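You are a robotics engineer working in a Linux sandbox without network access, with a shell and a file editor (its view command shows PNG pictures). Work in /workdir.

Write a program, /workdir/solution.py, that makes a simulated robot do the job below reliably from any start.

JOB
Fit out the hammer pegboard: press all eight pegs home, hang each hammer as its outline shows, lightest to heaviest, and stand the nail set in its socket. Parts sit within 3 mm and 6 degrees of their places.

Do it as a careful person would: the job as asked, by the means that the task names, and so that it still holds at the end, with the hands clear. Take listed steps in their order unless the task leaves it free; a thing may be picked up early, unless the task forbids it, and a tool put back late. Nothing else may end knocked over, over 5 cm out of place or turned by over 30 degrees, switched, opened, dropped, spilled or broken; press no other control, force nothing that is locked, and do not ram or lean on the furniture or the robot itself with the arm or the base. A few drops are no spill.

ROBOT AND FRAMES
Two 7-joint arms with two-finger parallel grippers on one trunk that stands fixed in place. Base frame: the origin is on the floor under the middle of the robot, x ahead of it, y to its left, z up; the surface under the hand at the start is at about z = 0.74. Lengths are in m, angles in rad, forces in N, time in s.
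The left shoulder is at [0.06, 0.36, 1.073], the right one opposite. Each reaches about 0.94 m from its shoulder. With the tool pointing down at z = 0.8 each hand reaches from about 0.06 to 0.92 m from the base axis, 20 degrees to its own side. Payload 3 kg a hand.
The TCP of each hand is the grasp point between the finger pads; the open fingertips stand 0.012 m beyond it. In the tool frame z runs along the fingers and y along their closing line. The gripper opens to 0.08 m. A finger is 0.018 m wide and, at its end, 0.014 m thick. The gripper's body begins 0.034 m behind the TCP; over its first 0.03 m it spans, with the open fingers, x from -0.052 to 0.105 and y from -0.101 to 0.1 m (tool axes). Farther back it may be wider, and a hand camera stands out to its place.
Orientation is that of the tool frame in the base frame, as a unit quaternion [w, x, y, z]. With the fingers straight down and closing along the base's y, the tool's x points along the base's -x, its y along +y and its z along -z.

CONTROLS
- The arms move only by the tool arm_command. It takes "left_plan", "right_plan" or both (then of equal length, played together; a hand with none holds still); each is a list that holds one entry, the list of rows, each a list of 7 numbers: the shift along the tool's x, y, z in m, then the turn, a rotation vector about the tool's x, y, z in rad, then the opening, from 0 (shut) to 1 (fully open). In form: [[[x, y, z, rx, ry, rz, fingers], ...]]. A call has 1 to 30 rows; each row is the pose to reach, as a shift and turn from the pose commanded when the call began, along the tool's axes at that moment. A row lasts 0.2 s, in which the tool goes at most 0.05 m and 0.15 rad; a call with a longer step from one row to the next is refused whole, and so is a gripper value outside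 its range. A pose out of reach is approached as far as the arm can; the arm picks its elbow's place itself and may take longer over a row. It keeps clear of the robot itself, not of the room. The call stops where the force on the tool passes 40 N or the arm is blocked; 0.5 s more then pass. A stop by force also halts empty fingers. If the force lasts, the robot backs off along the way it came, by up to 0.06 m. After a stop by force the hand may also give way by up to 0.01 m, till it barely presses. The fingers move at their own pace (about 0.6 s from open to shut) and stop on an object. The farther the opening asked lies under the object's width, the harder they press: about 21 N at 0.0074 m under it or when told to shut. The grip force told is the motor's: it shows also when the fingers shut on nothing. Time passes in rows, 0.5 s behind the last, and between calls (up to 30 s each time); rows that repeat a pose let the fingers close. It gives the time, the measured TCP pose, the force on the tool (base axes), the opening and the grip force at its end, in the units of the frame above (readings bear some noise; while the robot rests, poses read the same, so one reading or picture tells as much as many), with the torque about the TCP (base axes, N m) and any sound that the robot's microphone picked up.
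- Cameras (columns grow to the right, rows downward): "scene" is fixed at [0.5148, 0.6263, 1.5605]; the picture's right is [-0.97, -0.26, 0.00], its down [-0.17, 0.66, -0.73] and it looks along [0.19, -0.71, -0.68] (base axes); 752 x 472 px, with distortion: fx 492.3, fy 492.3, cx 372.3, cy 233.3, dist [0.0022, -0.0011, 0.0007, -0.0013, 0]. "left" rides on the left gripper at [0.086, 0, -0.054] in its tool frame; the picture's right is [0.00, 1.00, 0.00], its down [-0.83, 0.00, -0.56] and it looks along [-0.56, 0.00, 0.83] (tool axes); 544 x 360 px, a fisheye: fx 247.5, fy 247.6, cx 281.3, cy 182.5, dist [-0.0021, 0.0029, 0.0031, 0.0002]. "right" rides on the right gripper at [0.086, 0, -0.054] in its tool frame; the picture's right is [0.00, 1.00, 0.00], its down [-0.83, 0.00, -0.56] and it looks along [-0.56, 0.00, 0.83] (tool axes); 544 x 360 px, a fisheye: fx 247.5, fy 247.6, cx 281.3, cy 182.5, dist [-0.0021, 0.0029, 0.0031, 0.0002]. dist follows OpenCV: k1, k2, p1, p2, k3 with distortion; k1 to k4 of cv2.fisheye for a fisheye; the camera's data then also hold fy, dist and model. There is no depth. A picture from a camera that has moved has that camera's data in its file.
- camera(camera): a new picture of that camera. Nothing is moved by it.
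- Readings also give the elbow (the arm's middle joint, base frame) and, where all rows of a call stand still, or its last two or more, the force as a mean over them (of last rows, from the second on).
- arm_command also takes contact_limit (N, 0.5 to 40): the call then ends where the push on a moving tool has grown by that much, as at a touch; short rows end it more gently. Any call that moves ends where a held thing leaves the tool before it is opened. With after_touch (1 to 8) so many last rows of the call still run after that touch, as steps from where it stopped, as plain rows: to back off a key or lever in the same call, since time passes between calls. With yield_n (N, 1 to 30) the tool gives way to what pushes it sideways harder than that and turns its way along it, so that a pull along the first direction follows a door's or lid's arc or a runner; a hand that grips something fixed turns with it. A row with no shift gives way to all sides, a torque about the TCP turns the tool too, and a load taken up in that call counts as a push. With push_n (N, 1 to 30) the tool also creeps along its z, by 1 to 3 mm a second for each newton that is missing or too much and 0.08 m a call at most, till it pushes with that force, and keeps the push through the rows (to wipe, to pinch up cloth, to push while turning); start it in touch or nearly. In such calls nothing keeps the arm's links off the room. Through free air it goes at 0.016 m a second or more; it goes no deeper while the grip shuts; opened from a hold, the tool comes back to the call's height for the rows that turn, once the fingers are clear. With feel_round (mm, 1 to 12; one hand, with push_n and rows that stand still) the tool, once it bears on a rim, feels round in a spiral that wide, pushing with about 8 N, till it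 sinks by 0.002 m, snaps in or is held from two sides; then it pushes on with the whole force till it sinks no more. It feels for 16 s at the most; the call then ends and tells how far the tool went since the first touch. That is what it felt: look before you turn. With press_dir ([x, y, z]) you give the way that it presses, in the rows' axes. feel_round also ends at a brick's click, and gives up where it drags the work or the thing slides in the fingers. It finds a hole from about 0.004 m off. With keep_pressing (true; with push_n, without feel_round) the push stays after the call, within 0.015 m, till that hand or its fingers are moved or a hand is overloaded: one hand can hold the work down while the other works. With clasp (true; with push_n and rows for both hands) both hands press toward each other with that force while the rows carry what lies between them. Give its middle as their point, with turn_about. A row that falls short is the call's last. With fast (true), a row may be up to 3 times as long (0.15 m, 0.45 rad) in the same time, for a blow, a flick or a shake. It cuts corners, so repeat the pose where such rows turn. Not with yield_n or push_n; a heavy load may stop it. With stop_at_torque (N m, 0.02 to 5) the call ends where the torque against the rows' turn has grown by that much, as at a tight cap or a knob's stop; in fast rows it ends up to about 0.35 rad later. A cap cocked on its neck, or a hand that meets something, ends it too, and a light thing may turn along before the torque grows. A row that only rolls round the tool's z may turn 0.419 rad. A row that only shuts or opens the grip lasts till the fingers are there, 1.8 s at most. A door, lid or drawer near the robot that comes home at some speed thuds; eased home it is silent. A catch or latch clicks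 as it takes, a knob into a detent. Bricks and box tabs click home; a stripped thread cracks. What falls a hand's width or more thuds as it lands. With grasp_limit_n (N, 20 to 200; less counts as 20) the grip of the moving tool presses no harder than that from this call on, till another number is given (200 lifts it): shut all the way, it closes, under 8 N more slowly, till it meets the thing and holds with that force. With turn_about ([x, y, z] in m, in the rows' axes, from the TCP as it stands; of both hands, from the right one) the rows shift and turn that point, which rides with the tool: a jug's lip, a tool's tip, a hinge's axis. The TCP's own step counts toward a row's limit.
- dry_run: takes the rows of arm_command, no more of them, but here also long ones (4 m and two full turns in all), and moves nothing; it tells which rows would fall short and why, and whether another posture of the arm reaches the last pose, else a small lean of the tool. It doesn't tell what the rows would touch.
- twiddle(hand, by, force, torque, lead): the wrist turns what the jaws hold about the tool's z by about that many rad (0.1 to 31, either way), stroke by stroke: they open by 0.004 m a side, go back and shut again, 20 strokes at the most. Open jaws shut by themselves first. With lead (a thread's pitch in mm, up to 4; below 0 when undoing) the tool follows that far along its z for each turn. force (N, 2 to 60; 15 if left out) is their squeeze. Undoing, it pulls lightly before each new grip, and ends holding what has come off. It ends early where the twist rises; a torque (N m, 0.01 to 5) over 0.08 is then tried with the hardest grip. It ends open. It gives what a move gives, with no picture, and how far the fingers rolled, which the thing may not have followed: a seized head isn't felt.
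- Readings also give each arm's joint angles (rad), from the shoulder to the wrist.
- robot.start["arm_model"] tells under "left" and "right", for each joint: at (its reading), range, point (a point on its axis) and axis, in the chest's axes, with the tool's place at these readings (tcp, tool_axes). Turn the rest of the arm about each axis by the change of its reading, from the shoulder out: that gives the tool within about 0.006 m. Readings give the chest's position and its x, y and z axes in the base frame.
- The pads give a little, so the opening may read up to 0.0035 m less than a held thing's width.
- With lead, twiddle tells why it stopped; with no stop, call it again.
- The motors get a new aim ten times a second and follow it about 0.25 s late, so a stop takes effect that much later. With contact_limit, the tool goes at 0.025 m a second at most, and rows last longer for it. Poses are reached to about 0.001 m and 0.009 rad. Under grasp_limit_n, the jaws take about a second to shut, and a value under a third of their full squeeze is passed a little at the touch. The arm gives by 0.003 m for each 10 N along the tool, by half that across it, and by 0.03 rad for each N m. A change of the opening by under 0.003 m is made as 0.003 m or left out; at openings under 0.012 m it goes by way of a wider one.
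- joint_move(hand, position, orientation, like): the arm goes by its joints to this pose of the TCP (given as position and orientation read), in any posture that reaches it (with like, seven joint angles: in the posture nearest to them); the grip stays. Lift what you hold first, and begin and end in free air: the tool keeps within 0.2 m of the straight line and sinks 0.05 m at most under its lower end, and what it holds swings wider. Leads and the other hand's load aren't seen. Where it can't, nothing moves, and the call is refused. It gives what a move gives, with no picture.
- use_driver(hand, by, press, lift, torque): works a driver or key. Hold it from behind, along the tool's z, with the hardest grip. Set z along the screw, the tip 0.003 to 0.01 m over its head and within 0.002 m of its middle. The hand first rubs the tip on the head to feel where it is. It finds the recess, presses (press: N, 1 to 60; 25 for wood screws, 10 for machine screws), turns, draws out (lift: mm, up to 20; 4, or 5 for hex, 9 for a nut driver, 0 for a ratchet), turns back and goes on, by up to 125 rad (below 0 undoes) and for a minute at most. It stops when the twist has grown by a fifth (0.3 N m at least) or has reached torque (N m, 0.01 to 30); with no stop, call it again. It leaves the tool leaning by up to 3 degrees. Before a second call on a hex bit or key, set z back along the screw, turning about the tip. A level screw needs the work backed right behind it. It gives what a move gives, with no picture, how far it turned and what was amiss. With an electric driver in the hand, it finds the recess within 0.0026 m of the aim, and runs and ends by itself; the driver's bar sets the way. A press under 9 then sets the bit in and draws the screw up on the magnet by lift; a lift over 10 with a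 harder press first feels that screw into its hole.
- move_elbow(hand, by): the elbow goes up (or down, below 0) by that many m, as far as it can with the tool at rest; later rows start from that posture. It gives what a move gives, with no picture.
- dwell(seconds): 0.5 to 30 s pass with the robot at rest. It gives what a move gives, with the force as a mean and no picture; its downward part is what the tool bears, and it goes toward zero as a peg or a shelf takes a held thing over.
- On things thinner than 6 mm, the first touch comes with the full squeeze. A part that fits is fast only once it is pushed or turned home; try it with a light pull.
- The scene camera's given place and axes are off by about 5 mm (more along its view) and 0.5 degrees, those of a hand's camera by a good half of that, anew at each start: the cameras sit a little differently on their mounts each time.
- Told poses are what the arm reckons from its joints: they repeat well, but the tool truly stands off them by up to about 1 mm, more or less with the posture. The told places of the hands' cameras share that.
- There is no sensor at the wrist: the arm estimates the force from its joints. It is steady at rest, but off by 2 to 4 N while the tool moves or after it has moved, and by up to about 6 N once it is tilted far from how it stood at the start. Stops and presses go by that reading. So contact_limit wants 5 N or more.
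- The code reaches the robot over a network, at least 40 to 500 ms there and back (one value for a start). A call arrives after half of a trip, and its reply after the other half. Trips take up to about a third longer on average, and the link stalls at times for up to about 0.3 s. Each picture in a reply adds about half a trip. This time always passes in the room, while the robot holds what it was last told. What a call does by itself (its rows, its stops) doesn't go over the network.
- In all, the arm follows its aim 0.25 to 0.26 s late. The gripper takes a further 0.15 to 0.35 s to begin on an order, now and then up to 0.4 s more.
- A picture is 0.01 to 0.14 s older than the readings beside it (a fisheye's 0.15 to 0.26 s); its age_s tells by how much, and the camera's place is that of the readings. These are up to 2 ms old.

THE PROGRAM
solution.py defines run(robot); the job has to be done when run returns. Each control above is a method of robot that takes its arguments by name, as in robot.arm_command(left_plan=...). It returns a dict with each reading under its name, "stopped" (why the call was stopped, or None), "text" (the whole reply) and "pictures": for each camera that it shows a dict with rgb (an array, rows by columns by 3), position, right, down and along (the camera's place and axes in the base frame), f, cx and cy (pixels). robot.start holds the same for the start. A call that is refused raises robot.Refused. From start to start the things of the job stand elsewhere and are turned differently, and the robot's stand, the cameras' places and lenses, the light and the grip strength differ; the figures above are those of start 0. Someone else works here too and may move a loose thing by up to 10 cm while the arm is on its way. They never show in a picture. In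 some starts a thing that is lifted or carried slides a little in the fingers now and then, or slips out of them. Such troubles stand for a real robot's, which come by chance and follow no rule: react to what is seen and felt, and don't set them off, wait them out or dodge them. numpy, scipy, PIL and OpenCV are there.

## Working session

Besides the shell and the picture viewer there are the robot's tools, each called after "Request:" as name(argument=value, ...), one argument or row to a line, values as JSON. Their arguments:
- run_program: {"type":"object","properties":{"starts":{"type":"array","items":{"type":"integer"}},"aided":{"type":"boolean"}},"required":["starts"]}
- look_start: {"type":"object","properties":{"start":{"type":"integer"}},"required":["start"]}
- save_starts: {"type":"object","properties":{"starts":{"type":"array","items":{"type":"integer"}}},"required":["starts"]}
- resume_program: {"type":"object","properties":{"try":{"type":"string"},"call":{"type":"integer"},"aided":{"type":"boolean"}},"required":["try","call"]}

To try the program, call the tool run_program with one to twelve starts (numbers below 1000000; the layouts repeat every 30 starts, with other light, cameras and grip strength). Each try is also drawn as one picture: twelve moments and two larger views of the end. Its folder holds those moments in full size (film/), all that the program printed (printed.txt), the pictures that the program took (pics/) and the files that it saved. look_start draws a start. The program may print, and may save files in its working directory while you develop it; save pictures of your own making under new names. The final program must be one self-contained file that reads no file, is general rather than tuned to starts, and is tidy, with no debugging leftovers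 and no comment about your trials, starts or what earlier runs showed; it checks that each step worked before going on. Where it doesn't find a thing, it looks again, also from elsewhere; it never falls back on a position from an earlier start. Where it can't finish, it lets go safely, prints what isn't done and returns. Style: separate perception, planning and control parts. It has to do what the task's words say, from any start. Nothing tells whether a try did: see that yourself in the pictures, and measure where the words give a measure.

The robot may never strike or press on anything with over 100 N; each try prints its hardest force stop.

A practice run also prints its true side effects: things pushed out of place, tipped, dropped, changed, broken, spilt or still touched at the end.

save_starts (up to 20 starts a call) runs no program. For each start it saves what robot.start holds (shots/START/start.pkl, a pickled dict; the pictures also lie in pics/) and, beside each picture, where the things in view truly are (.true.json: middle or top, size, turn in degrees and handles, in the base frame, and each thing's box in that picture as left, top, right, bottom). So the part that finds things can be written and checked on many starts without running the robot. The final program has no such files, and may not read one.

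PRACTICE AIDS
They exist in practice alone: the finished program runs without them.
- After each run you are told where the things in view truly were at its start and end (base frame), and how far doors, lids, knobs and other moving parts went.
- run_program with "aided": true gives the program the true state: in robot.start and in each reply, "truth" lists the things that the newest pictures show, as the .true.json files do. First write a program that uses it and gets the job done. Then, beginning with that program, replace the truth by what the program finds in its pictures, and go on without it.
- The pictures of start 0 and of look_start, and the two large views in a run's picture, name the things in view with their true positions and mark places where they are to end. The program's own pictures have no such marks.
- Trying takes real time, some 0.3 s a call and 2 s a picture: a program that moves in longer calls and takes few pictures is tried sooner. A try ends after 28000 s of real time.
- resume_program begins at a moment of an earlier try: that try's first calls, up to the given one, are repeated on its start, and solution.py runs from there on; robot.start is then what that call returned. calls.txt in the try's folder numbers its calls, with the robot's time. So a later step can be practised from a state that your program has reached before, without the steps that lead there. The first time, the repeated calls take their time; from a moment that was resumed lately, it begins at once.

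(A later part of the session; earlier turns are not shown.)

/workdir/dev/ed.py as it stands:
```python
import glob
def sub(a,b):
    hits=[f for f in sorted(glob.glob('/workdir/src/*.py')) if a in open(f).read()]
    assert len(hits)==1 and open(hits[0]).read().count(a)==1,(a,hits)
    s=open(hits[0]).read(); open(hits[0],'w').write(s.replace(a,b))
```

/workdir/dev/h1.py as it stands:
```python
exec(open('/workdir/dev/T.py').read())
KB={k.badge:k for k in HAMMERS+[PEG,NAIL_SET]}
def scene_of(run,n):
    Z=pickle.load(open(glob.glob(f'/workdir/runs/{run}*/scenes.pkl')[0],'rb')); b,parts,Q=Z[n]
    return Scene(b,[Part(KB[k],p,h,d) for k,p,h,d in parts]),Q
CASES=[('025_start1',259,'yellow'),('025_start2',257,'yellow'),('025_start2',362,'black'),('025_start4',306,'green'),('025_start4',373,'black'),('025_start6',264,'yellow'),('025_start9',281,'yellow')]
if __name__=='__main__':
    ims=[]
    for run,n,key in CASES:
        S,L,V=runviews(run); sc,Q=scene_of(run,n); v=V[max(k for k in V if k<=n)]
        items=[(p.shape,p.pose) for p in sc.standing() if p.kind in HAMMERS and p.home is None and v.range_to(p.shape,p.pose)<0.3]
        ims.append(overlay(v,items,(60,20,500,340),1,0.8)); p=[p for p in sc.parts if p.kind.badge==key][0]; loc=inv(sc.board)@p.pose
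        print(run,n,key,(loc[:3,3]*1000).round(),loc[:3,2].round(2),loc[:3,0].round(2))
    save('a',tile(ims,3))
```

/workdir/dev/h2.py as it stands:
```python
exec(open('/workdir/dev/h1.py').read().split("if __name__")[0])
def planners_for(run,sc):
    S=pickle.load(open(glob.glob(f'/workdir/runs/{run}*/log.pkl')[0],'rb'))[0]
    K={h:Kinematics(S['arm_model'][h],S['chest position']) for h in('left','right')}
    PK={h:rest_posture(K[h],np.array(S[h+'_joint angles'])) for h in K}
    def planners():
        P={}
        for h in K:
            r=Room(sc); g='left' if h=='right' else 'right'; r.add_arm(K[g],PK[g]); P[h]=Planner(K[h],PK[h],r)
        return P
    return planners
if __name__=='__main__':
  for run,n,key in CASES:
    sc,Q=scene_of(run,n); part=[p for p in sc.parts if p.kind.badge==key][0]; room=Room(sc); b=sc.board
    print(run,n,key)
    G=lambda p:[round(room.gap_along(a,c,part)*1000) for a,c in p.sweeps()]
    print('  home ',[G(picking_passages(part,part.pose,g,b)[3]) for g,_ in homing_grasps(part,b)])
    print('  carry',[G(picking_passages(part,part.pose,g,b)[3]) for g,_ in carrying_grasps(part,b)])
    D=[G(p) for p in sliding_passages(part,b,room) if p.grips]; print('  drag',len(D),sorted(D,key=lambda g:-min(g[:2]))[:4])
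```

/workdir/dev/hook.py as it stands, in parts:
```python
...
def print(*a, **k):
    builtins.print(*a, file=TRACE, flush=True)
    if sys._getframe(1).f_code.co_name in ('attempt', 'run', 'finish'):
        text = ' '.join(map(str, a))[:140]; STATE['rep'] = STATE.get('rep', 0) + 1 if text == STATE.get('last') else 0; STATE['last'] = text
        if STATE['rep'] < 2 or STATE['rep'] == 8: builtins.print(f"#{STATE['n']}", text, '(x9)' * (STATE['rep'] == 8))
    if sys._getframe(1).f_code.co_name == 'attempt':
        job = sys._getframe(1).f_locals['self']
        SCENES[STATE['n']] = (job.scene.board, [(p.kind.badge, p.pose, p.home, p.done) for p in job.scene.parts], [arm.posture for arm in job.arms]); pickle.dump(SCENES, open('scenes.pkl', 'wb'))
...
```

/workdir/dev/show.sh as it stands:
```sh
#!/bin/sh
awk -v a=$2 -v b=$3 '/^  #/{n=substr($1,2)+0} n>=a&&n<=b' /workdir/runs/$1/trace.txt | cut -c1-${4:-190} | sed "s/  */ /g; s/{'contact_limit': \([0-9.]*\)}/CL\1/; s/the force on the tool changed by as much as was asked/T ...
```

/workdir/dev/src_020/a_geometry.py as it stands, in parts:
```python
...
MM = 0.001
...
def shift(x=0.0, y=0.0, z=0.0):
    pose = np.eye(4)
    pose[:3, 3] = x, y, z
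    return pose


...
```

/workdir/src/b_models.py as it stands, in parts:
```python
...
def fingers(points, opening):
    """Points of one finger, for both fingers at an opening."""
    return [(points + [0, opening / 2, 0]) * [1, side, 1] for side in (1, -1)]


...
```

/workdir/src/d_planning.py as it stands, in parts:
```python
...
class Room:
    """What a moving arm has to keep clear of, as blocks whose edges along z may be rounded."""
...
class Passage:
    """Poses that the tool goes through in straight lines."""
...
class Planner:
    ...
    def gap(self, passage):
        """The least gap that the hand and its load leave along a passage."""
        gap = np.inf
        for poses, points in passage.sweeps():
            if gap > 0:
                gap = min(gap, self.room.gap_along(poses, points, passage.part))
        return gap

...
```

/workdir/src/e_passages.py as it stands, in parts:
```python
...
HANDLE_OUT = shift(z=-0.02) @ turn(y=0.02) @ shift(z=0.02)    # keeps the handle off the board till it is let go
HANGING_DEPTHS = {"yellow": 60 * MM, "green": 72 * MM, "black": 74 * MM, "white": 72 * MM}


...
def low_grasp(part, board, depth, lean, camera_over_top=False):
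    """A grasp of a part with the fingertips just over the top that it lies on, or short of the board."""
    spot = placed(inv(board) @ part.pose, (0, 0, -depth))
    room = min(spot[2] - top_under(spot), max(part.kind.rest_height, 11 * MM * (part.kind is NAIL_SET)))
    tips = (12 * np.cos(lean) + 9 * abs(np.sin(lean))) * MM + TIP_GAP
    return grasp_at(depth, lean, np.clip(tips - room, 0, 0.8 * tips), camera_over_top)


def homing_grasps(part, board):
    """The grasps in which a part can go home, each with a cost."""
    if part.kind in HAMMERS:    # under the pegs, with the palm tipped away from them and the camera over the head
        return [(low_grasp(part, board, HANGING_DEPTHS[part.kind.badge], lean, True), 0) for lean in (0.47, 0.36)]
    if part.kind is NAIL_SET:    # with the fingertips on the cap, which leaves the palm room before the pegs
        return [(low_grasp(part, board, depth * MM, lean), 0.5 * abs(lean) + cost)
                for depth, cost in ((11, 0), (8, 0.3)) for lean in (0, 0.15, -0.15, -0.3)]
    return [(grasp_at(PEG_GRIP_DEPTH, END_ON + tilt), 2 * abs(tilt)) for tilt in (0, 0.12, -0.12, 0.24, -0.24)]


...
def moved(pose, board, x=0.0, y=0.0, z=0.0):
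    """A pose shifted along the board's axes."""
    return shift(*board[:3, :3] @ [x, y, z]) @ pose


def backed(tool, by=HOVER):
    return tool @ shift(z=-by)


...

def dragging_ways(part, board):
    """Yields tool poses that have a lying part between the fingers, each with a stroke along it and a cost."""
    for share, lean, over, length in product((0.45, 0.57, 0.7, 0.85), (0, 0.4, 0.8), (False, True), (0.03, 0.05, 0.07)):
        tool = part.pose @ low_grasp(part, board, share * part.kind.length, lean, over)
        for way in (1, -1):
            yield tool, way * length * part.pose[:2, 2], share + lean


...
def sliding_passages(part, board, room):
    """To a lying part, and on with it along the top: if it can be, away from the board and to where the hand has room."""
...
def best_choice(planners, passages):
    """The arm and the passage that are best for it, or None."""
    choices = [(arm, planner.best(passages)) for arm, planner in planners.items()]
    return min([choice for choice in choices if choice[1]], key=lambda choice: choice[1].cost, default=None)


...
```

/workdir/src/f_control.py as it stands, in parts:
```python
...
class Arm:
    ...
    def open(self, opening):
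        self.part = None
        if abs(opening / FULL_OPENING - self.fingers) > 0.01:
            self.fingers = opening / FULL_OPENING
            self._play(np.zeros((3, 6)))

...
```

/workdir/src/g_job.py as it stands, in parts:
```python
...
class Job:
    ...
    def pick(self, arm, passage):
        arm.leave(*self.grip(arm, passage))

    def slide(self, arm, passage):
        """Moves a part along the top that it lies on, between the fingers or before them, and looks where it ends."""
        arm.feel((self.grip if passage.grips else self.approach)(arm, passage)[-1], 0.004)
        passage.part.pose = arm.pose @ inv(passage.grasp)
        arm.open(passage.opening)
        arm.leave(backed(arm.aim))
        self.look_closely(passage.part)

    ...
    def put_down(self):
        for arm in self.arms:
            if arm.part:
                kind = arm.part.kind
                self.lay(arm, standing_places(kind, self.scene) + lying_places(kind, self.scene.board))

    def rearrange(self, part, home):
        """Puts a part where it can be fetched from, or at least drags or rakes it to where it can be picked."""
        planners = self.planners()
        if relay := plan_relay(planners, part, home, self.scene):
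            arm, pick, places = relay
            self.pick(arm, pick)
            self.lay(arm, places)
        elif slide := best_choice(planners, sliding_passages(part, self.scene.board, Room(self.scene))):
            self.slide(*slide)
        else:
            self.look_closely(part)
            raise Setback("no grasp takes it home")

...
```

```bash
cd /workdir && export OMP_NUM_THREADS=1 && cp -r src dev/src_024 && cat > /tmp/e.py <<'E'
exec(open('/workdir/dev/ed.py').read())
sub('''HANGING_DEPTHS = {"yellow": 60 * MM, "green": 72 * MM, "black": 74 * MM, "white": 72 * MM}
''','''HANGING_DEPTHS = {"yellow": 60, "green": 72, "black": 74, "white": 72}
# How far from its centre of mass each part can be gripped without tipping in the fingers.
LEVERS = {"yellow": 75, "green": 38, "black": 25, "white": 19, "walnut": 12, "red": 30}
''')
sub('''        return [(low_grasp(part, board, HANGING_DEPTHS[part.kind.badge], lean, True), 0) for lean in (0.47, 0.36)]''',
'''        depth = HANGING_DEPTHS[part.kind.badge] * MM
        return [(low_grasp(part, board, depth, lean, True), 0) for lean in (0.47, 0.36)]''')
sub('''def dragging_ways(part, board):''','''def freeing_passages(part, board):
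    """To a part that is hemmed in or propped up, with little play for the fingers, and up past what it touches."""
    kind, passages = part.kind, []
    for share, lean, over, rise in product((0, 0.35, 0.7, 1), (0.15, 0.5), (True, False), (0, 8 * MM)):
        grasp = shift(-rise) @ low_grasp(part, board, kind.balance + share * LEVERS[kind.badge] * MM, lean, over)
        tool = part.pose @ grasp
        poses = [backed(tool), tool, moved(tool, board, -0.005, 0, 0.045), moved(tool, board, -0.02, 0, 0.09)]
        passages.append(Passage(poses, kind.width + 9 * MM, part, grasp, slice(2, None), share + 100 * rise))
    return passages


def dragging_ways(part, board):''')
sub('''        """Puts a part where it can be fetched from, or at least drags or rakes it to where it can be picked."""
        planners = self.planners()
''','''        """Puts a part where it can be fetched from, or at least gets it out to where it can be picked."""
        planners, board = self.planners(), self.scene.board
        slides = sliding_passages(part, board, Room(self.scene))
''')
sub('''        elif slide := best_choice(planners, sliding_passages(part, self.scene.board, Room(self.scene))):
            self.slide(*slide)
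''','''        elif slide := best_choice(planners, slides):
            self.slide(*slide)
        elif pick := best_choice(planners, freeing_passages(part, board)):
            self.pick(*pick)
            self.put_down()
        elif slide := best_choice(planners, [replace(slide, carried=None) for slide in slides]):
            self.slide(*slide)
''')
E
python3 /tmp/e.py; cat > dev/h3.py <<'E'
exec(open('/workdir/dev/h2.py').read().split('if __name__==\'__main__\':\n  for')[0])
for run,n,key in CASES:
    sc,Q=scene_of(run,n); part=[p for p in sc.parts if p.kind.badge==key][0]; b=sc.board; P=planners_for(run,sc); t=time.time()
    r=best_choice(P(),freeing_passages(part,b)); t1=time.time()-t
    d=best_choice(P(),[replace(s,carried=None) for s in sliding_passages(part,b,Room(sc))])
    print(run,n,key,r and (r[0],round(r[1].cost,1),(r[1].grasp[:3,3]*1000).round(),round(P()[r[0]].gap(r[1])*1000,1)),f'{t1:.1f}s',d and (d[0],d[1].grips,((d[1].poses[-1]-d[1].poses[1])[:3,3]*1000).round()))
E
python3 dev/h3.py
```

```text
025_start1 259 yellow ('right', np.float64(1.3), array([  -8.,    0., -134.]), np.float64(6.6)) 1.8s ('right', True, array([-67., -16.,   0.]))
025_start2 257 yellow ('left', np.float64(1.3), array([  -9.,    0., -112.]), np.float64(4.6)) 1.1s None
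025_start2 362 black None 1.1s ('right', True, array([-69., -11.,   0.]))
025_start4 306 green None 1.0s ('left', True, array([-49.,  -7.,   0.]))
025_start4 373 black ('left', np.float64(2.0), array([-13.,   0., -63.]), np.float64(2.5)) 0.7s ('left', True, array([-70.,   2.,   0.]))
025_start6 264 yellow ('left', np.float64(2.2), array([ -15.,    0., -134.]), np.float64(7.0)) 0.9s ('left', True, array([-69.,  -8.,   0.]))
025_start9 281 yellow ('left', np.float64(0.7), array([ -7.,   0., -59.]), np.float64(3.7)) 0.7s ('right', True, array([-44., -24.,   0.]))
```

```bash
cd /workdir && cat src/[a-z]_*.py dev/hook.py dev/x_slip.py > solution.py && python3 -m py_compile solution.py
```

```text
(no output)
```

Request:
run_program(
  starts=[1,2,4,6,9,10],
  aided=true,
)

```text
start 1: the program ran to its end; ended at 1013 s after 496 calls; force stops 0; side effects: none; picture: runs/026_start1/film.png
truly, at the start (base frame, m): yellow tack hammer middle [0.663, -0.177, 0.748], turned -100.0 degrees; green curved claw hammer middle [0.706, -0.318, 0.751], turned -96.0 degrees; black straight claw hammer middle [0.675, 0.218, 0.752], turned -79.0 degrees; white cross peen hammer middle [0.705, 0.043, 0.753], turned -102.0 degrees; nail set middle [0.684, -0.434, 0.756], turned -90.0 degrees; hammer peg middle [0.622, -0.041, 0.782], turned -90.0 degrees; hammer peg middle [0.622, -0.089, 0.782], turned -90.0 degrees; hammer peg middle [0.664, -0.041, 0.782], turned -90.0 degrees; hammer peg middle [0.664, -0.089, 0.782], turned -90.0 degrees; hammer peg middle [0.706, -0.041, 0.782], turned -90.0 degrees; hammer peg middle [0.706, -0.089, 0.782], turned -90.0 degrees; hammer peg middle [0.748, -0.041, 0.782], turned -90.0 degrees; hammer peg middle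 [0.748, -0.089, 0.782], turned -90.0 degrees
truly, at the end (base frame, m): yellow tack hammer middle [0.858, 0.139, 0.917], turned -92.0 degrees; green curved claw hammer middle [0.853, 0.021, 0.905], turned -91.0 degrees; black straight claw hammer middle [0.854, -0.122, 0.9], turned -89.0 degrees; white cross peen hammer middle [0.85, -0.244, 0.909], turned -90.0 degrees; nail set middle [0.839, -0.31, 0.877], turned -90.0 degrees; hammer peg middle [0.848, 0.114, 1.008], turned -39.0 degrees; hammer peg middle [0.848, 0.156, 1.008], turned -90.0 degrees; hammer peg middle [0.848, 0.046, 1.006], turned 90.0 degrees; hammer peg middle [0.848, -0.001, 1.001], turned 89.0 degrees; hammer peg middle [0.848, -0.093, 1.0], turned 84.0 degrees; hammer peg middle [0.848, -0.142, 1.007], turned 91.0 degrees; hammer peg middle [0.848, -0.265, 0.991], turned -87.0 degrees; hammer peg middle [0.848, -0.219, 0.991], turned -90.0 degrees
#226 slide yellow rake
#233 4 oz tack hammer: things lie otherwise than they did 
#251 DROP yellow [-142.   55.  251.]
#254 4 oz tack hammer: it slipped out of the fingers 
#268 lay yellow 
#319 lay green 
#338 DROP green [-93.  -0. 112.]
#341 8 oz curved claw hammer: it slipped out of the fingers 
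#389 lay black 
#496 Done: the pegs, the hammers and the nail set are home. 
#496 calls 496 t 1013.0 cpu 76.682813815

start 2: the program ran to its end; ended at 1532 s after 650 calls; force stops 0; side effects: none; picture: runs/026_start2/film.png
truly, at the start (base frame, m): yellow tack hammer middle [0.679, -0.157, 0.748], turned -93.0 degrees; green curved claw hammer middle [0.727, -0.294, 0.751], turned -87.0 degrees; black straight claw hammer middle [0.682, 0.272, 0.752], turned -79.0 degrees; white cross peen hammer middle [0.704, 0.111, 0.753], turned -86.0 degrees; nail set middle [0.684, -0.384, 0.756], turned -90.0 degrees; hammer peg middle [0.622, 0.009, 0.782], turned -90.0 degrees; hammer peg middle [0.622, -0.039, 0.782], turned -90.0 degrees; hammer peg middle [0.664, 0.009, 0.782], turned -90.0 degrees; hammer peg middle [0.664, -0.039, 0.782], turned -90.0 degrees; hammer peg middle [0.706, 0.009, 0.782], turned -90.0 degrees; hammer peg middle [0.706, -0.039, 0.782], turned -90.0 degrees; hammer peg middle [0.748, 0.009, 0.782], turned -90.0 degrees; hammer peg middle [0.748, -0.039, 0.782], turned -90.0 degrees
truly, at the end (base frame, m): yellow tack hammer middle [0.856, 0.188, 0.917], turned -91.0 degrees; green curved claw hammer middle [0.853, 0.071, 0.905], turned -91.0 degrees; black straight claw hammer middle [0.853, -0.071, 0.9], turned -90.0 degrees; white cross peen hammer middle [0.85, -0.194, 0.909], turned -89.0 degrees; nail set middle [0.84, -0.258, 0.877], turned -90.0 degrees; hammer peg middle [0.848, 0.164, 1.008], turned 90.0 degrees; hammer peg middle [0.848, 0.206, 1.008], turned -90.0 degrees; hammer peg middle [0.848, 0.096, 1.006], turned 90.0 degrees; hammer peg middle [0.848, 0.049, 1.002], turned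 89.0 degrees; hammer peg middle [0.848, -0.043, 1.0], turned 88.0 degrees; hammer peg middle [0.848, -0.092, 1.007], turned 46.0 degrees; hammer peg middle [0.848, -0.215, 0.991], turned -88.0 degrees; hammer peg middle [0.848, -0.169, 0.991], turned -90.0 degrees
#247 DROP yellow [-144.   57.  264.]
#250 4 oz tack hammer: it slipped out of the fingers 
#264 lay yellow 
#300 slide green drag
#363 DROP black [-123.   55.  287.]
#366 12 oz straight claw hammer: it slipped out of the fingers 
#378 12 oz straight claw hammer: it is not where it was 
#398 12 oz straight claw hammer: it is not where it was 
#417 slide black drag
#447 12 oz straight claw hammer: things lie otherwise than they did 
#455 12 oz straight claw hammer: it slipped out of the fingers 
#469 12 oz straight claw hammer: it is not where it was 
#489 12 oz straight claw hammer: things lie otherwise than they did 
#496 12 oz straight claw hammer: it slipped out of the fingers 
#547 lay black 
#650 Done: the pegs, the hammers and the nail set are home. 
#650 calls 650 t 1531.7 cpu 180.8610723

start 4: the program ran to its end; ended at 1222 s after 638 calls; force stops 0; side effects: none; picture: runs/026_start4/film.png
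truly, at the start (base frame, m): yellow tack hammer middle [0.662, -0.077, 0.748], turned -100.0 degrees; green curved claw hammer middle [0.703, -0.244, 0.751], turned -86.0 degrees; black straight claw hammer middle [0.679, 0.333, 0.752], turned -91.0 degrees; white cross peen hammer middle [0.744, 0.167, 0.753], turned -100.0 degrees; nail set middle [0.684, -0.334, 0.756], turned -90.0 degrees; hammer peg middle [0.622, 0.059, 0.782], turned -90.0 degrees; hammer peg middle [0.622, 0.011, 0.782], turned -90.0 degrees; hammer peg middle [0.664, 0.059, 0.782], turned -90.0 degrees; hammer peg middle [0.664, 0.011, 0.782], turned -90.0 degrees; hammer peg middle [0.706, 0.059, 0.782], turned -90.0 degrees; hammer peg middle [0.706, 0.011, 0.782], turned -90.0 degrees; hammer peg middle [0.748, 0.059, 0.782], turned -90.0 degrees; hammer peg middle [0.748, 0.011, 0.782], turned -90.0 degrees
truly, at the end (base frame, m): yellow tack hammer middle [0.856, 0.238, 0.917], turned -90.0 degrees; green curved claw hammer middle [0.853, 0.121, 0.905], turned -91.0 degrees; black straight claw hammer middle [0.852, -0.021, 0.901], turned -90.0 degrees; white cross peen hammer middle [0.85, -0.145, 0.909], turned -89.0 degrees; nail set middle [0.839, -0.21, 0.877], turned -90.0 degrees; hammer peg middle [0.848, -0.165, 0.991], turned -90.0 degrees; hammer peg middle [0.848, -0.119, 0.991], turned 92.0 degrees; hammer peg middle [0.848, 0.007, 1.001], turned 91.0 degrees; hammer peg middle [0.848, -0.043, 1.007], turned 90.0 degrees; hammer peg middle [0.848, 0.145, 1.006], turned 90.0 degrees; hammer peg middle [0.848, 0.099, 1.002], turned 89.0 degrees; hammer peg middle [0.848, 0.256, 1.008], turned 153.0 degrees; hammer peg middle [0.848, 0.214, 1.008], turned 89.0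 degrees
#266 lay green 
#293 DROP green [-146.   67.  273.]
#296 8 oz curved claw hammer: it slipped out of the fingers 
#308 8 oz curved claw hammer: the fingers met something on their way 
#318 lay green 
#331 8 oz curved claw hammer: things lie otherwise than they did 
#367 DROP black [-156.  174.  226.]
#370 12 oz straight claw hammer: it slipped out of the fingers 
#383 slide black rake
#396 slide black rake
#400 12 oz straight claw hammer: things lie otherwise than they did 
#404 12 oz straight claw hammer: no grasp takes it home 
#407 12 oz straight claw hammer: no grasp takes it home 
#419 12 oz straight claw hammer: things lie otherwise than they did 
#426 12 oz straight claw hammer: no grasp takes it home 
#430 12 oz straight claw hammer: no grasp takes it home 
#439 slide white drag
#461 lay white 
#513 nail set: it slipped out of the fingers 
#514 nail set: the right arm was stopped on its way (stopped (right hand): the held thing left the tool; the commanded pose is now the measured o 
#529 slide red rake
#591 12 oz straight claw hammer: it is not where it was 
#638 Done: the pegs, the hammers and the nail set are home. 
#638 calls 638 t 1221.9 cpu 193.884969856

start 6: the program ran to its end; ended at 947 s after 496 calls; force stops 0; side effects: none; picture: runs/026_start6/film.png
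truly, at the start (base frame, m): yellow tack hammer middle [0.701, -0.135, 0.748], turned -96.0 degrees; green curved claw hammer middle [0.679, -0.31, 0.751], turned -88.0 degrees; black straight claw hammer middle [0.691, 0.288, 0.752], turned -84.0 degrees; white cross peen hammer middle [0.709, 0.111, 0.753], turned -100.0 degrees; nail set middle [0.684, -0.384, 0.756], turned -90.0 degrees; hammer peg middle [0.622, 0.009, 0.782], turned -90.0 degrees; hammer peg middle [0.622, -0.039, 0.782], turned -90.0 degrees; hammer peg middle [0.664, 0.009, 0.782], turned -90.0 degrees; hammer peg middle [0.664, -0.039, 0.782], turned -90.0 degrees; hammer peg middle [0.706, 0.009, 0.782], turned -90.0 degrees; hammer peg middle [0.706, -0.039, 0.782], turned -90.0 degrees; hammer peg middle [0.748, 0.009, 0.782], turned -90.0 degrees; hammer peg middle [0.748, -0.039, 0.782], turned -90.0 degrees
truly, at the end (base frame, m): yellow tack hammer middle [0.855, 0.188, 0.917], turned -90.0 degrees; green curved claw hammer middle [0.854, 0.071, 0.905], turned -91.0 degrees; black straight claw hammer middle [0.853, -0.071, 0.901], turned -90.0 degrees; white cross peen hammer middle [0.852, -0.19, 0.909], turned 84.0 degrees; nail set middle [0.84, -0.259, 0.877], turned -90.0 degrees; hammer peg middle [0.848, 0.164, 1.008], turned 90.0 degrees; hammer peg middle [0.848, 0.206, 1.008], turned -90.0 degrees; hammer peg middle [0.848, 0.095, 1.006], turned 90.0 degrees; hammer peg middle [0.848, 0.049, 1.002], turned 89.0 degrees; hammer peg middle [0.848, -0.043, 1.001], turned 89.0 degrees; hammer peg middle [0.848, -0.092, 1.007], turned 61.0 degrees; hammer peg middle [0.848, -0.215, 0.99], turned -87.0 degrees; hammer peg middle [0.848, -0.169, 0.991], turned -90.0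 degrees
#246 DROP yellow [-138.   54.  252.]
#249 4 oz tack hammer: it slipped out of the fingers 
#259 4 oz tack hammer: things lie otherwise than they did 
#262 4 oz tack hammer: things lie otherwise than they did 
#276 lay yellow 
#391 DROP white [-106.    2.  212.]
#394 16 oz cross peen hammer: it slipped out of the fingers 
#404 16 oz cross peen hammer: it is not where it was 
#411 slide white drag
#496 Done: the pegs, the hammers and the nail set are home. 
#496 calls 496 t 947.4 cpu 90.540109802

start 9: the program ran to its end; ended at 893 s after 477 calls; force stops 0; side effects: none; picture: runs/026_start9/film.png
truly, at the start (base frame, m): yellow tack hammer middle [0.71, -0.177, 0.748], turned -85.0 degrees; green curved claw hammer middle [0.688, -0.299, 0.751], turned -92.0 degrees; black straight claw hammer middle [0.693, 0.226, 0.752], turned -89.0 degrees; white cross peen hammer middle [0.714, 0.094, 0.753], turned -82.0 degrees; nail set middle [0.684, -0.384, 0.756], turned -90.0 degrees; hammer peg middle [0.622, 0.009, 0.782], turned -90.0 degrees; hammer peg middle [0.622, -0.039, 0.782], turned -90.0 degrees; hammer peg middle [0.664, 0.009, 0.782], turned -90.0 degrees; hammer peg middle [0.664, -0.039, 0.782], turned -90.0 degrees; hammer peg middle [0.706, 0.009, 0.782], turned -90.0 degrees; hammer peg middle [0.706, -0.039, 0.782], turned -90.0 degrees; hammer peg middle [0.748, 0.009, 0.782], turned -90.0 degrees; hammer peg middle [0.748, -0.039, 0.782], turned -90.0 degrees
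truly, at the end (base frame, m): yellow tack hammer middle [0.856, 0.189, 0.917], turned -90.0 degrees; green curved claw hammer middle [0.855, 0.071, 0.904], turned -90.0 degrees; black straight claw hammer middle [0.853, -0.072, 0.9], turned -89.0 degrees; white cross peen hammer middle [0.852, -0.194, 0.909], turned -90.0 degrees; nail set middle [0.839, -0.259, 0.877], turned -90.0 degrees; hammer peg middle [0.848, 0.164, 1.008], turned 90.0 degrees; hammer peg middle [0.848, 0.206, 1.008], turned -90.0 degrees; hammer peg middle [0.848, 0.095, 1.005], turned 90.0 degrees; hammer peg middle [0.848, 0.048, 1.001], turned 88.0 degrees; hammer peg middle [0.848, -0.044, 1.0], turned 89.0 degrees; hammer peg middle [0.848, -0.093, 1.007], turned -89.0 degrees; hammer peg middle [0.848, -0.215, 0.991], turned -88.0 degrees; hammer peg middle [0.848, -0.169, 0.991], turned -90.0 degrees
#242 lay yellow 
#267 DROP yellow [-148.  131.  266.]
#270 4 oz tack hammer: it slipped out of the fingers 
#285 lay yellow 
#336 DROP green [ -74. -288.  109.]
#339 8 oz curved claw hammer: it slipped out of the fingers 
#477 Done: the pegs, the hammers and the nail set are home. 
#477 calls 477 t 893.3 cpu 66.148950806

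start 10: the program ran to its end; ended at 983 s after 504 calls; force stops 0; side effects: none; picture: runs/026_start10/film.png
truly, at the start (base frame, m): yellow tack hammer middle [0.724, -0.162, 0.748], turned -92.0 degrees; green curved claw hammer middle [0.705, -0.301, 0.751], turned -86.0 degrees; black straight claw hammer middle [0.693, 0.279, 0.752], turned -94.0 degrees; white cross peen hammer middle [0.666, 0.112, 0.753], turned -81.0 degrees; nail set middle [0.684, -0.384, 0.756], turned -90.0 degrees; hammer peg middle [0.622, 0.009, 0.782], turned -90.0 degrees; hammer peg middle [0.622, -0.039, 0.782], turned -90.0 degrees; hammer peg middle [0.664, 0.009, 0.782], turned -90.0 degrees; hammer peg middle [0.664, -0.039, 0.782], turned -90.0 degrees; hammer peg middle [0.706, 0.009, 0.782], turned -90.0 degrees; hammer peg middle [0.706, -0.039, 0.782], turned -90.0 degrees; hammer peg middle [0.748, 0.009, 0.782], turned -90.0 degrees; hammer peg middle [0.748, -0.039, 0.782], turned -90.0 degrees
truly, at the end (base frame, m): yellow tack hammer middle [0.856, 0.188, 0.917], turned -89.0 degrees; green curved claw hammer middle [0.853, 0.071, 0.905], turned -90.0 degrees; black straight claw hammer middle [0.854, -0.072, 0.901], turned -90.0 degrees; white cross peen hammer middle [0.85, -0.194, 0.909], turned -90.0 degrees; nail set middle [0.84, -0.258, 0.877], turned -91.0 degrees; hammer peg middle [0.848, 0.164, 1.008], turned 90.0 degrees; hammer peg middle [0.848, 0.206, 1.008], turned -90.0 degrees; hammer peg middle [0.848, 0.095, 1.006], turned 90.0 degrees; hammer peg middle [0.848, 0.048, 1.001], turned 90.0 degrees; hammer peg middle [0.848, -0.044, 1.0], turned 90.0 degrees; hammer peg middle [0.848, -0.093, 1.007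], turned 7.0 degrees; hammer peg middle [0.848, -0.215, 0.991], turned -88.0 degrees; hammer peg middle [0.848, -0.169, 0.991], turned -90.0 degrees
#239 lay yellow 
#293 lay green 
#314 DROP green [-138.   58.  295.]
#317 8 oz curved claw hammer: it slipped out of the fingers 
#328 8 oz curved claw hammer: no grasp takes it home 
#331 8 oz curved claw hammer: no grasp takes it home 
#350 lay green 
#426 DROP white [-84. 148.  96.]
#429 16 oz cross peen hammer: it slipped out of the fingers 
#504 Done: the pegs, the hammers and the nail set are home. 
#504 calls 504 t 982.7 cpu 131.079784177
```

```bash
cd /workdir && echo ---1; dev/show.sh 026_start1 214 236 190 | grep -v '^ *#'; grep -n 'seen\|yellow' runs/026_start1/trace.txt | head -8 | cut -c1-170; echo ---6;  dev/show.sh 026_start6 394 492 170 | grep -v '^ *#' | grep -v fit_board; echo --- 2;  dev/show.sh 026_start2 366 548 170 | grep -v 'joint' | grep -v fit_board | grep -v '^seen $'| cut -c1-150
```

```text
---1
fit_held walnut s=0.92 v=0.82 w=0.86 moved [-0.2 0.1 0.2 -0.2 0. 0. ] err [0.4 0.2 0.2] truth [ 820. -266. 992.] yaw -90.0 tilt 90 (0.0s)
fit_board s=0.96 v=0.26 w=0.94 [872.4 -64. 741.7] yaw -0.26 (0.1s)
gap 6.4
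fit_board s=0.97 v=0.38 w=0.96 [872.9 -64. 742. ] yaw -0.28 (0.1s)
fit_placed walnut s=0.98 v=1.00 w=0.97 off [-0.1 -0.2 0.1 0.1 -0.1 0. ] err [ 0.9 -0.4 1.4] truth [ 848. -265. 991.] yaw -90.0 tilt 90 (0.0s)
misplacement 0.09 (0.0s)
plan_fetch None (0.3s)
plan_relay None (1.0s)
best_choice None (4.2s)
best_choice None (0.8s)
best_choice right cost 7.88 (3.4s)
search_resting yellow s=0.96 v=1.00 w=0.93 err [ 0.3 -1.1 1.5] truth [ 663. -177. 748.] yaw -100.0 tilt 90 (0.9s)
seen ['ye 0.32/1.00', 'gr 0.72/0.20', 're 0.00/0.00']
update yellow [-20.7 16.6 4.8 -0.5 0.1 -0.2] err [ 0.3 -1.1 1.5] truth [ 663. -177. 748.] yaw -100.0 tilt 90
4 oz tack hammer: things lie otherwise than they did
plan_fetch left yellow cost 1.41 (0.4s)
2:search_resting yellow s=0.96 v=0.98 w=0.94 err [-4.  -1.5  1.3] truth [ 663. -177.  748.] yaw -100.0 tilt 90 (2.5s)
7:seen 
8:update yellow FOUND err [-4.  -1.5  1.3] truth [ 663. -177.  748.] yaw -100.0 tilt 90
22:seen ['ye 0.84/0.93', 'gr 0.70/0.95', 'bl 0.78/0.85', 'wh 0.81/0.91', 're 0.84/0.66']
23:update yellow [-0.5  1.5  1.9 -0.  -0.1 -0.2] err [-1.9 -0.4  1.5] truth [ 663. -177.  748.] yaw -100.0 tilt 90
31:search_resting yellow s=0.68 v=1.00 w=0.61 err [-0.7  2.2  1.5] truth [ 663. -177.  748.] yaw -100.0 tilt 90 (1.0s)
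32:seen ['wa 1.00/1.00', 'ye 0.69/1.00', 'wh 0.91/0.12']
61:seen ['wa 0.85/1.00', 'ye 0.80/1.00', 'wh 0.94/0.65']
---6
16 oz cross peen hammer: it slipped out of the fingers
search_resting white s=0.67 v=0.43 w=0.65 err [-74.7 100.2 -9.8] truth [626. -25. 775.] yaw 40.0 tilt 100 (1.3s)
seen 
update white FOUND err [-74.7 100.2 -9.8] truth [626. -25. 775.] yaw 40.0 tilt 100
plan_fetch right white cost 0.45 (0.3s)
search_resting white s=0.21 v=0.82 w=0.19 err [-108.5 95.9 -10.1] truth [626. -25. 775.] yaw 40.0 tilt 100 (1.3s)
seen ['wh 0.16/0.82']
update white LOST 
16 oz cross peen hammer: it is not where it was
search_resting white s=0.78 v=1.00 w=0.64 err [-2.5 -7.9 -1.6] truth [626. -25. 775.] yaw 40.0 tilt 100 (1.1s)
seen 
update white FOUND err [-2.5 -7.9 -1.6] truth [626. -25. 775.] yaw 40.0 tilt 100
plan_fetch None (0.4s)
plan_relay None (1.2s)
best_choice left cost 1.64 (3.4s)
seen ['wh 0.73/0.70']
update white [ 0.5 -1.9 -3. 1.3 0. 0.5] err [-4. -5.1 -1.6] truth [626. -25. 775.] yaw 40.0 tilt 100
gap 3.2
seen ['wh 0.81/0.96']
update white [-0.3 -1.8 -3.4 0.8 -1.3 0.4] err [-5. -4. 1.1] truth [643. -46. 770.] yaw 40.0 tilt 98
plan_fetch right white cost 1.07 (0.4s)
seen ['wh 0.77/0.83']
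update white [ 0.4 3. 0.9 -0.6 0. 0.1] err [-3. -3.5 0.5] truth [643. -46. 770.] yaw 40.0 tilt 98
gap 2.2
fit_held white s=0.58 v=0.45 w=0.47 moved [1.5 0.1 0.1 0.1 5.3 4.3] err [ 3.3 -3.7 0.2] truth [ 759. -191. 918.] yaw 88.0 tilt 8 (2.8s)
gap 3.1
fit_placed white s=0.76 v=0.59 w=0.55 off [ 1.8 -0.5 -0.1 0.7 -0.6 -5.3] err [-0.1 -3.8 1.8] truth [ 852. -190. 909.] yaw 84.0 tilt 2 (0.0s)
misplacement 0.64 (0.0s)
plan_fetch right red cost 0.76 (0.3s)
seen ['re 0.85/1.00']
update red [-0. -0.7 -0.9 -0.6 -0. 0. ] err [-1.3 -0.5 0.9] truth [ 684. -384. 756.] yaw -90.0 tilt 90
gap 5.3
fit_held red s=1.00 v=0.82 w=1.00 moved [ 1.9 -0. 1.2 0.2 2.5 0. ] err [ 0.3 -0.1 0. ] truth [ 808. -259. 934.] yaw -91.0 tilt 2 (0.0s)
gap 6.0
fit_placed red s=0.83 v=1.00 w=0.65 off [-0.2 -1.1 0.4 -0. 0. 0.6] err [ 0.5 0.3 -0.2] truth [ 840. -259. 877.] yaw -90.0 tilt 1 (0.0s)
misplacement 0.40 (0.0s)
fit_placed yellow s=1.00 v=0.69 w=1.00 off [-0. 0.8 -0.3 -0.1 0.5 0.7] err [-1.6 -0.5 -1.5] truth [855. 188. 917.] yaw -90.0 tilt 0 (0.0s)
misplacement 0.29 (0.0s)
fit_placed green s=0.98 v=0.72 w=0.97 off [ 0.1 -0.4 0.2 0.1 0.3 -2.1] err [-2.7 -0.6 -1.6] truth [854. 71. 905.] yaw -91.0 tilt 0 (0.0s)
misplacement 0.25 (0.0s)
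fit_placed black s=0.96 v=0.79 w=0.94 off [ 1.2 0.8 -0.3 -0.5 -0.1 -0.4] err [-1. 0.3 -2.1] truth [853. -71. 901.] yaw -90.0 tilt 1 (0.0s)
misplacement 0.34 (0.0s)
fit_placed white s=0.82 v=0.80 w=0.76 off [ 4.5 -1.9 -2. 0.6 -0.3 -1.7] err [ 0.3 -5.5 -2.7] truth [ 852. -190. 909.] yaw 84.0 tilt 2 (0.0s)
misplacement 1.10 (0.0s)
fit_placed red s=0.82 v=1.00 w=0.79 off [-0.1 -0.4 -0.9 -0.3 -0.4 -0.3] err [-1.7 -0.3 -2.6] truth [ 840. -259. 877.] yaw -90.0 tilt 1 (0.0s)
misplacement 0.38 (0.0s)
--- 2
12 oz straight claw hammer: it slipped out of the fingers
search_resting black s=0.76 v=0.93 w=0.69 err [ 7.8 5.1 -6.8] truth [646. 51. 759.] yaw -93.0 tilt 87 (2.1s)
update black FOUND err [ 7.8 5.1 -6.8] truth [646. 51. 759.] yaw -93.0 tilt 87
plan_fetch None (0.8s)
plan_relay None (1.4s)
best_choice None (5.0s)
best_choice right cost 1.35 (1.0s)
 #375 t=877 arm_c r [ 687.9 -154.3 974.2] F[-0.4, 0.8, 0.2] o28.8 
search_resting black s=0.36 v=0.47 w=0.31 err [169.8 -39.6 11.4] truth [646. 51. 759.] yaw -93.0 tilt 87 (2.3s)
seen ['bl 0.43/0.55', 'wh 0.89/0.54']
update black LOST 
12 oz straight claw hammer: it is not where it was
search_resting black s=0.38 v=0.87 w=0.37 err [ 2.1 15. -6.7] truth [646. 51. 759.] yaw -93.0 tilt 87 (1.9s)
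update black LOST 
search_resting black s=0.48 v=0.54 w=0.42 err [ 247. -477.6 -8.2] truth [646. 51. 759.] yaw -93.0 tilt 87 (1.7s)
seen ['re 0.92/1.00']
update black LOST 
search_resting black s=0.91 v=0.70 w=0.90 err [-1.2 1. -1.5] truth [646. 51. 759.] yaw -93.0 tilt 87 (2.9s)
seen ['wh 0.82/1.00']
update black FOUND err [-1.2 1. -1.5] truth [646. 51. 759.] yaw -93.0 tilt 87
plan_fetch None (0.9s)
plan_relay None (1.3s)
best_choice None (4.8s)
best_choice right cost 1.74 (0.9s)
search_resting black s=0.51 v=0.63 w=0.36 err [81. -3.1 -6.7] truth [646. 51. 759.] yaw -93.0 tilt 87 (2.4s)
seen ['bl 0.46/0.44', 'wh 0.93/0.53']
update black LOST 
12 oz straight claw hammer: it is not where it was
search_resting black s=0.25 v=0.82 w=0.08 err [224.9 169. -6.1] truth [646. 51. 759.] yaw -93.0 tilt 87 (1.8s)
seen ['wh 0.78/0.42']
update black LOST 
search_resting black s=0.34 v=1.00 w=0.30 err [ 249.6 -467.3 -8.1] truth [646. 51. 759.] yaw -93.0 tilt 87 (1.0s)
seen ['re 0.86/0.76']
update black LOST 
search_resting black s=0.67 v=0.91 w=0.41 err [ 1. 2.4 -6.8] truth [646. 51. 759.] yaw -93.0 tilt 87 (2.2s)
update black FOUND err [ 1. 2.4 -6.8] truth [646. 51. 759.] yaw -93.0 tilt 87
plan_fetch None (0.8s)
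plan_relay None (1.3s)
best_choice None (5.5s)
best_choice None (1.0s)
best_choice left cost 4.98 (3.5s)
 #418 t=996 arm_c l [586.8 58.6 876. ] F[-1.2, -0.3, 1.6] o43.6 
search_resting black s=0.61 v=0.93 w=0.57 err [-10.8 1.5 -6.8] truth [646. 51. 759.] yaw -93.0 tilt 87 (2.4s)
seen ['bl 0.68/0.96']
update black [-0. -2.6 0.6 0.6 -0. -0. ] err [ 1.6 1.2 -6.8] truth [646. 51. 759.] yaw -93.0 tilt 87
gap 5.4
 #422 t=1005 arm_c l [557.1 57.2 790. ] F[-2.8, 0.8, 1.7] o43.6 CL15 
 #423 t=1009 arm_c l [557.4 57.1 754.7] F[-1.6, -0.3, 0.2] o43.6 CL9.0 
 #424 t=1012 arm_c l [557.4 57. 754.7] F[-1.5, -0.3, 0.1] o27.0 
 #425 t=1018 arm_c l [488. 59.5 754.7] F[0.9, 0.1, -0.1] o27.0 CL9.0 
 #426 t=1020 arm_c l [487.5 60.2 754.7] F[-0.3, -1.0, 0.5] o42.8 
 #427 t=1023 arm_c l [486.5 59.7 824.6] F[-2.1, -0.8, 0.1] o42.8 
search_resting black s=0.73 v=0.92 w=0.49 err [ 1.3 1.8 -3.8] truth [577. 53. 756.] yaw -93.0 tilt 85 (1.9s)
seen ['bl 0.72/0.92']
update black [-0.2 2. -0. -1. -0.1 -0.2] err [ 1.2 1.8 -3.8] truth [577. 53. 756.] yaw -93.0 tilt 85
plan_fetch None (0.7s)
plan_relay None (1.3s)
best_choice None (0.4s)
best_choice left cost 2.18 (1.0s)
 #431 t=1035 arm_c l [555.4 44.4 892.5] F[-2.9, 1.0, -1.4] o28.1 
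search_resting black s=0.57 v=0.54 w=0.38 err [15.6 0. -3.8] truth [577. 53. 756.] yaw -93.0 tilt 85 (2.2s)
seen ['bl 0.50/0.57', 'wh 0.92/0.66']
update black LOST 
12 oz straight claw hammer: it is not where it was
search_resting black s=0.60 v=0.99 w=0.51 err [ 7.7 3.9 -3.8] truth [577. 53. 756.] yaw -93.0 tilt 85 (1.9s)
update black FOUND err [ 7.7 3.9 -3.8] truth [577. 53. 756.] yaw -93.0 tilt 85
plan_fetch None (0.8s)
plan_relay None (1.8s)
best_choice None (0.9s)
best_choice left cost 1.30 (0.9s)
search_resting black s=0.88 v=0.88 w=0.86 err [-0.3 0.7 -0.7] truth [577. 53. 756.] yaw -93.0 tilt 85 (2.4s)
seen ['bl 0.30/0.84', 'wh 0.92/0.31']
update black [-14.3 -15.3 -9.1 5.6 -5. -0.5] err [-0.3 0.7 -0.7] truth [577. 53. 756.] yaw -93.0 tilt 85
12 oz straight claw hammer: things lie otherwise than they did
plan_fetch None (0.9s)
plan_relay None (1.3s)
best_choice None (0.5s)
best_choice left cost 2.77 (0.8s)
seen ['bl 0.80/0.82', 'wh 0.93/0.63']
update black [-4.8 -0.4 -1.5 0. -0.5 -0. ] err [-2.1 0.5 2.7] truth [577. 53. 756.] yaw -93.0 tilt 85
gap 5.7
 #452 t=1090 arm_c l [619.4 52.8 806.3] F[-2.1, 0.4, 1.6] o28.1 CL15 
 #453 t=1094 arm_c l [639.1 51.6 777.6] F[-1.4, -0.1, 0.5] o28.1 CL9.0 
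 #454 t=1097 arm_c l [639.2 51.8 777.8] F[-1.0, 0.0, 0.9] o20.2 
 #455 t=1098 arm_c l [637. 51.2 794.2] F[-0.6, 0.2, 0.7] o0.0 the held thing left the tool 
12 oz straight claw hammer: it slipped out of the fingers
 #456 t=1100 arm_c l [634. 52.2 822.4] F[-0.3, -0.8, 0.0] o0.0 
 #457 t=1102 arm_c l [618.3 52.1 867.1] F[-1.9, 0.2, 1.8] o0.0 
search_resting black s=0.51 v=0.49 w=0.20 err [ -70.4 -377.9 -5.1] truth [577. 53. 756.] yaw -93.0 tilt 85 (0.9s)
update black FOUND err [ -70.4 -377.9 -5.1] truth [577. 53. 756.] yaw -93.0 tilt 85
plan_fetch right black cost 1.60 (0.4s)
 #465 t=1118 arm_c r [ 639.1 -514.3 973.2] F[-2.2, 0.9, 1.4] o42.8 
search_resting black s=0.24 v=0.90 w=0.08 err [ -74.6 -343. -5. ] truth [577. 53. 756.] yaw -93.0 tilt 85 (1.0s)
seen ['bl 0.22/0.83', 're 0.94/0.90']
update black LOST 
12 oz straight claw hammer: it is not where it was
search_resting black s=0.35 v=0.95 w=0.34 err [ -7.5 331.1 -2.7] truth [577. 53. 756.] yaw -93.0 tilt 85 (2.2s)
update black LOST 
search_resting black s=0.76 v=0.69 w=0.75 err [ 2.1 3.7 -3.8] truth [577. 53. 756.] yaw -93.0 tilt 85 (2.0s)
update black FOUND err [ 2.1 3.7 -3.8] truth [577. 53. 756.] yaw -93.0 tilt 85
plan_fetch None (0.8s)
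plan_relay None (1.3s)
best_choice None (0.4s)
best_choice left cost 1.75 (0.7s)
 #482 t=1159 arm_c l [ 350.4 499.4 1199.7] F[-2.5, 0.7, 0.3] o28.1 
seen ['bl 0.88/0.83', 'wh 0.99/0.37']
update black [-18. -9.7 -3.7 3.3 -5.6 -0.4] err [-0.8 1.2 1.6] truth [577. 53. 756.] yaw -93.0 tilt 85
12 oz straight claw hammer: things lie otherwise than they did
plan_fetch None (1.1s)
plan_relay None (1.4s)
best_choice None (0.5s)
best_choice left cost 1.76 (0.8s)
seen ['bl 0.85/0.82', 'wh 0.92/0.65']
update black [-3.1 -0.8 -0.8 0.3 -1.6 -0. ] err [-1.5 1.1 1.1] truth [577. 53. 756.] yaw -93.0 tilt 85
gap 6.1
 #493 t=1184 arm_c l [618.3 54.8 806.2] F[-1.3, -1.5, 1.6] o28.1 CL15 
 #494 t=1189 arm_c l [638.4 53.9 778.7] F[-2.1, -0.4, 1.5] o28.1 CL9.0 
 #495 t=1191 arm_c l [638.7 53.6 778. ] F[-2.0, -0.8, 0.6] o19.4 
 #496 t=1192 arm_c l [636.9 53.9 793.1] F[-0.9, 0.1, -0.8] o0.0 the held thing left the tool 
12 oz straight claw hammer: it slipped out of the fingers
 #497 t=1195 arm_c l [633.2 52.4 822. ] F[0.4, -0.5, 0.7] o0.0 
 #498 t=1197 arm_c l [617.8 52.7 867. ] F[-0.2, 0.5, 0.2] o0.0 
search_resting black s=0.31 v=0.44 w=0.27 err [151.4 -47.4 14.4] truth [578. 55. 756.] yaw -93.0 tilt 85 (2.4s)
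seen ['wh 0.81/1.00']
update black LOST 
search_resting black s=0.26 v=0.80 w=0.25 err [ 178.8 -561.9 -5.5] truth [578. 55. 756.] yaw -93.0 tilt 85 (1.0s)
seen ['re 0.91/1.00']
update black LOST 
search_resting black s=0.48 v=0.91 w=0.45 err [ 294.6 -509.4 -5.3] truth [578. 55. 756.] yaw -93.0 tilt 85 (2.2s)
seen ['wh 0.78/0.56']
update black LOST 
search_resting black s=0.28 v=0.41 w=0.27 err [161.9 -32.2 13.4] truth [578. 55. 756.] yaw -93.0 tilt 85 (3.4s)
seen ['wh 0.74/0.61']
update black LOST 
search_resting black s=0.35 v=1.00 w=0.33 err [ 317.5 -471.2 -5.1] truth [578. 55. 756.] yaw -93.0 tilt 85 (1.2s)
seen ['re 0.84/0.76']
update black LOST 
search_resting black s=0.73 v=0.71 w=0.43 err [-2.5 1.3 -3.8] truth [578. 55. 756.] yaw -93.0 tilt 85 (2.2s)
seen ['wh 0.89/0.54']
update black FOUND err [-2.5 1.3 -3.8] truth [578. 55. 756.] yaw -93.0 tilt 85
plan_fetch None (0.8s)
plan_relay None (1.3s)
best_choice None (0.4s)
best_choice right cost 2.71 (0.8s)
 #535 t=1284 arm_c r [ 350.3 -500.3 1200. ] F[-2.9, 1.0, 0.0] o28.8 
seen ['bl 0.86/0.54', 'wh 0.95/0.64']
update black [-12. 0.1 1.4 0.1 -4.5 -0.2] err [-0.8 1.5 -1.9] truth [578. 55. 756.] yaw -93.0 tilt 85
gap 2.7
 #543 t=1300 arm_c r [633.3 55.2 805.2] F[-1.8, -0.1, -0.5] o28.8 CL15 
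 #544 t=1305 arm_c r [642.1 54.3 771.1] F[-2.5, 1.5, 1.6] o28.8 CL9.0 
 #545 t=1307 arm_c r [642.1 54.6 771.3] F[-1.8, 2.6, 1.5] o21.6 
 #546 t=1309 arm_c r [633.3 55.2 815.5] F[-2.2, -0.2, -6.0] o21.6 
 #547 t=1311 arm_c r [615. 55.1 858.2] F[-1.3, -0.7, -4.3] o21.6 
fit_held black s=0.73 v=0.31 w=0.65 moved [ 0.4 1.1 1.6 -0.1 1.1 -6.1] err [ 0.7 1.3 -0.9] truth [551. 55. 844.] yaw -93.0 tilt 86 (0.1s)
```

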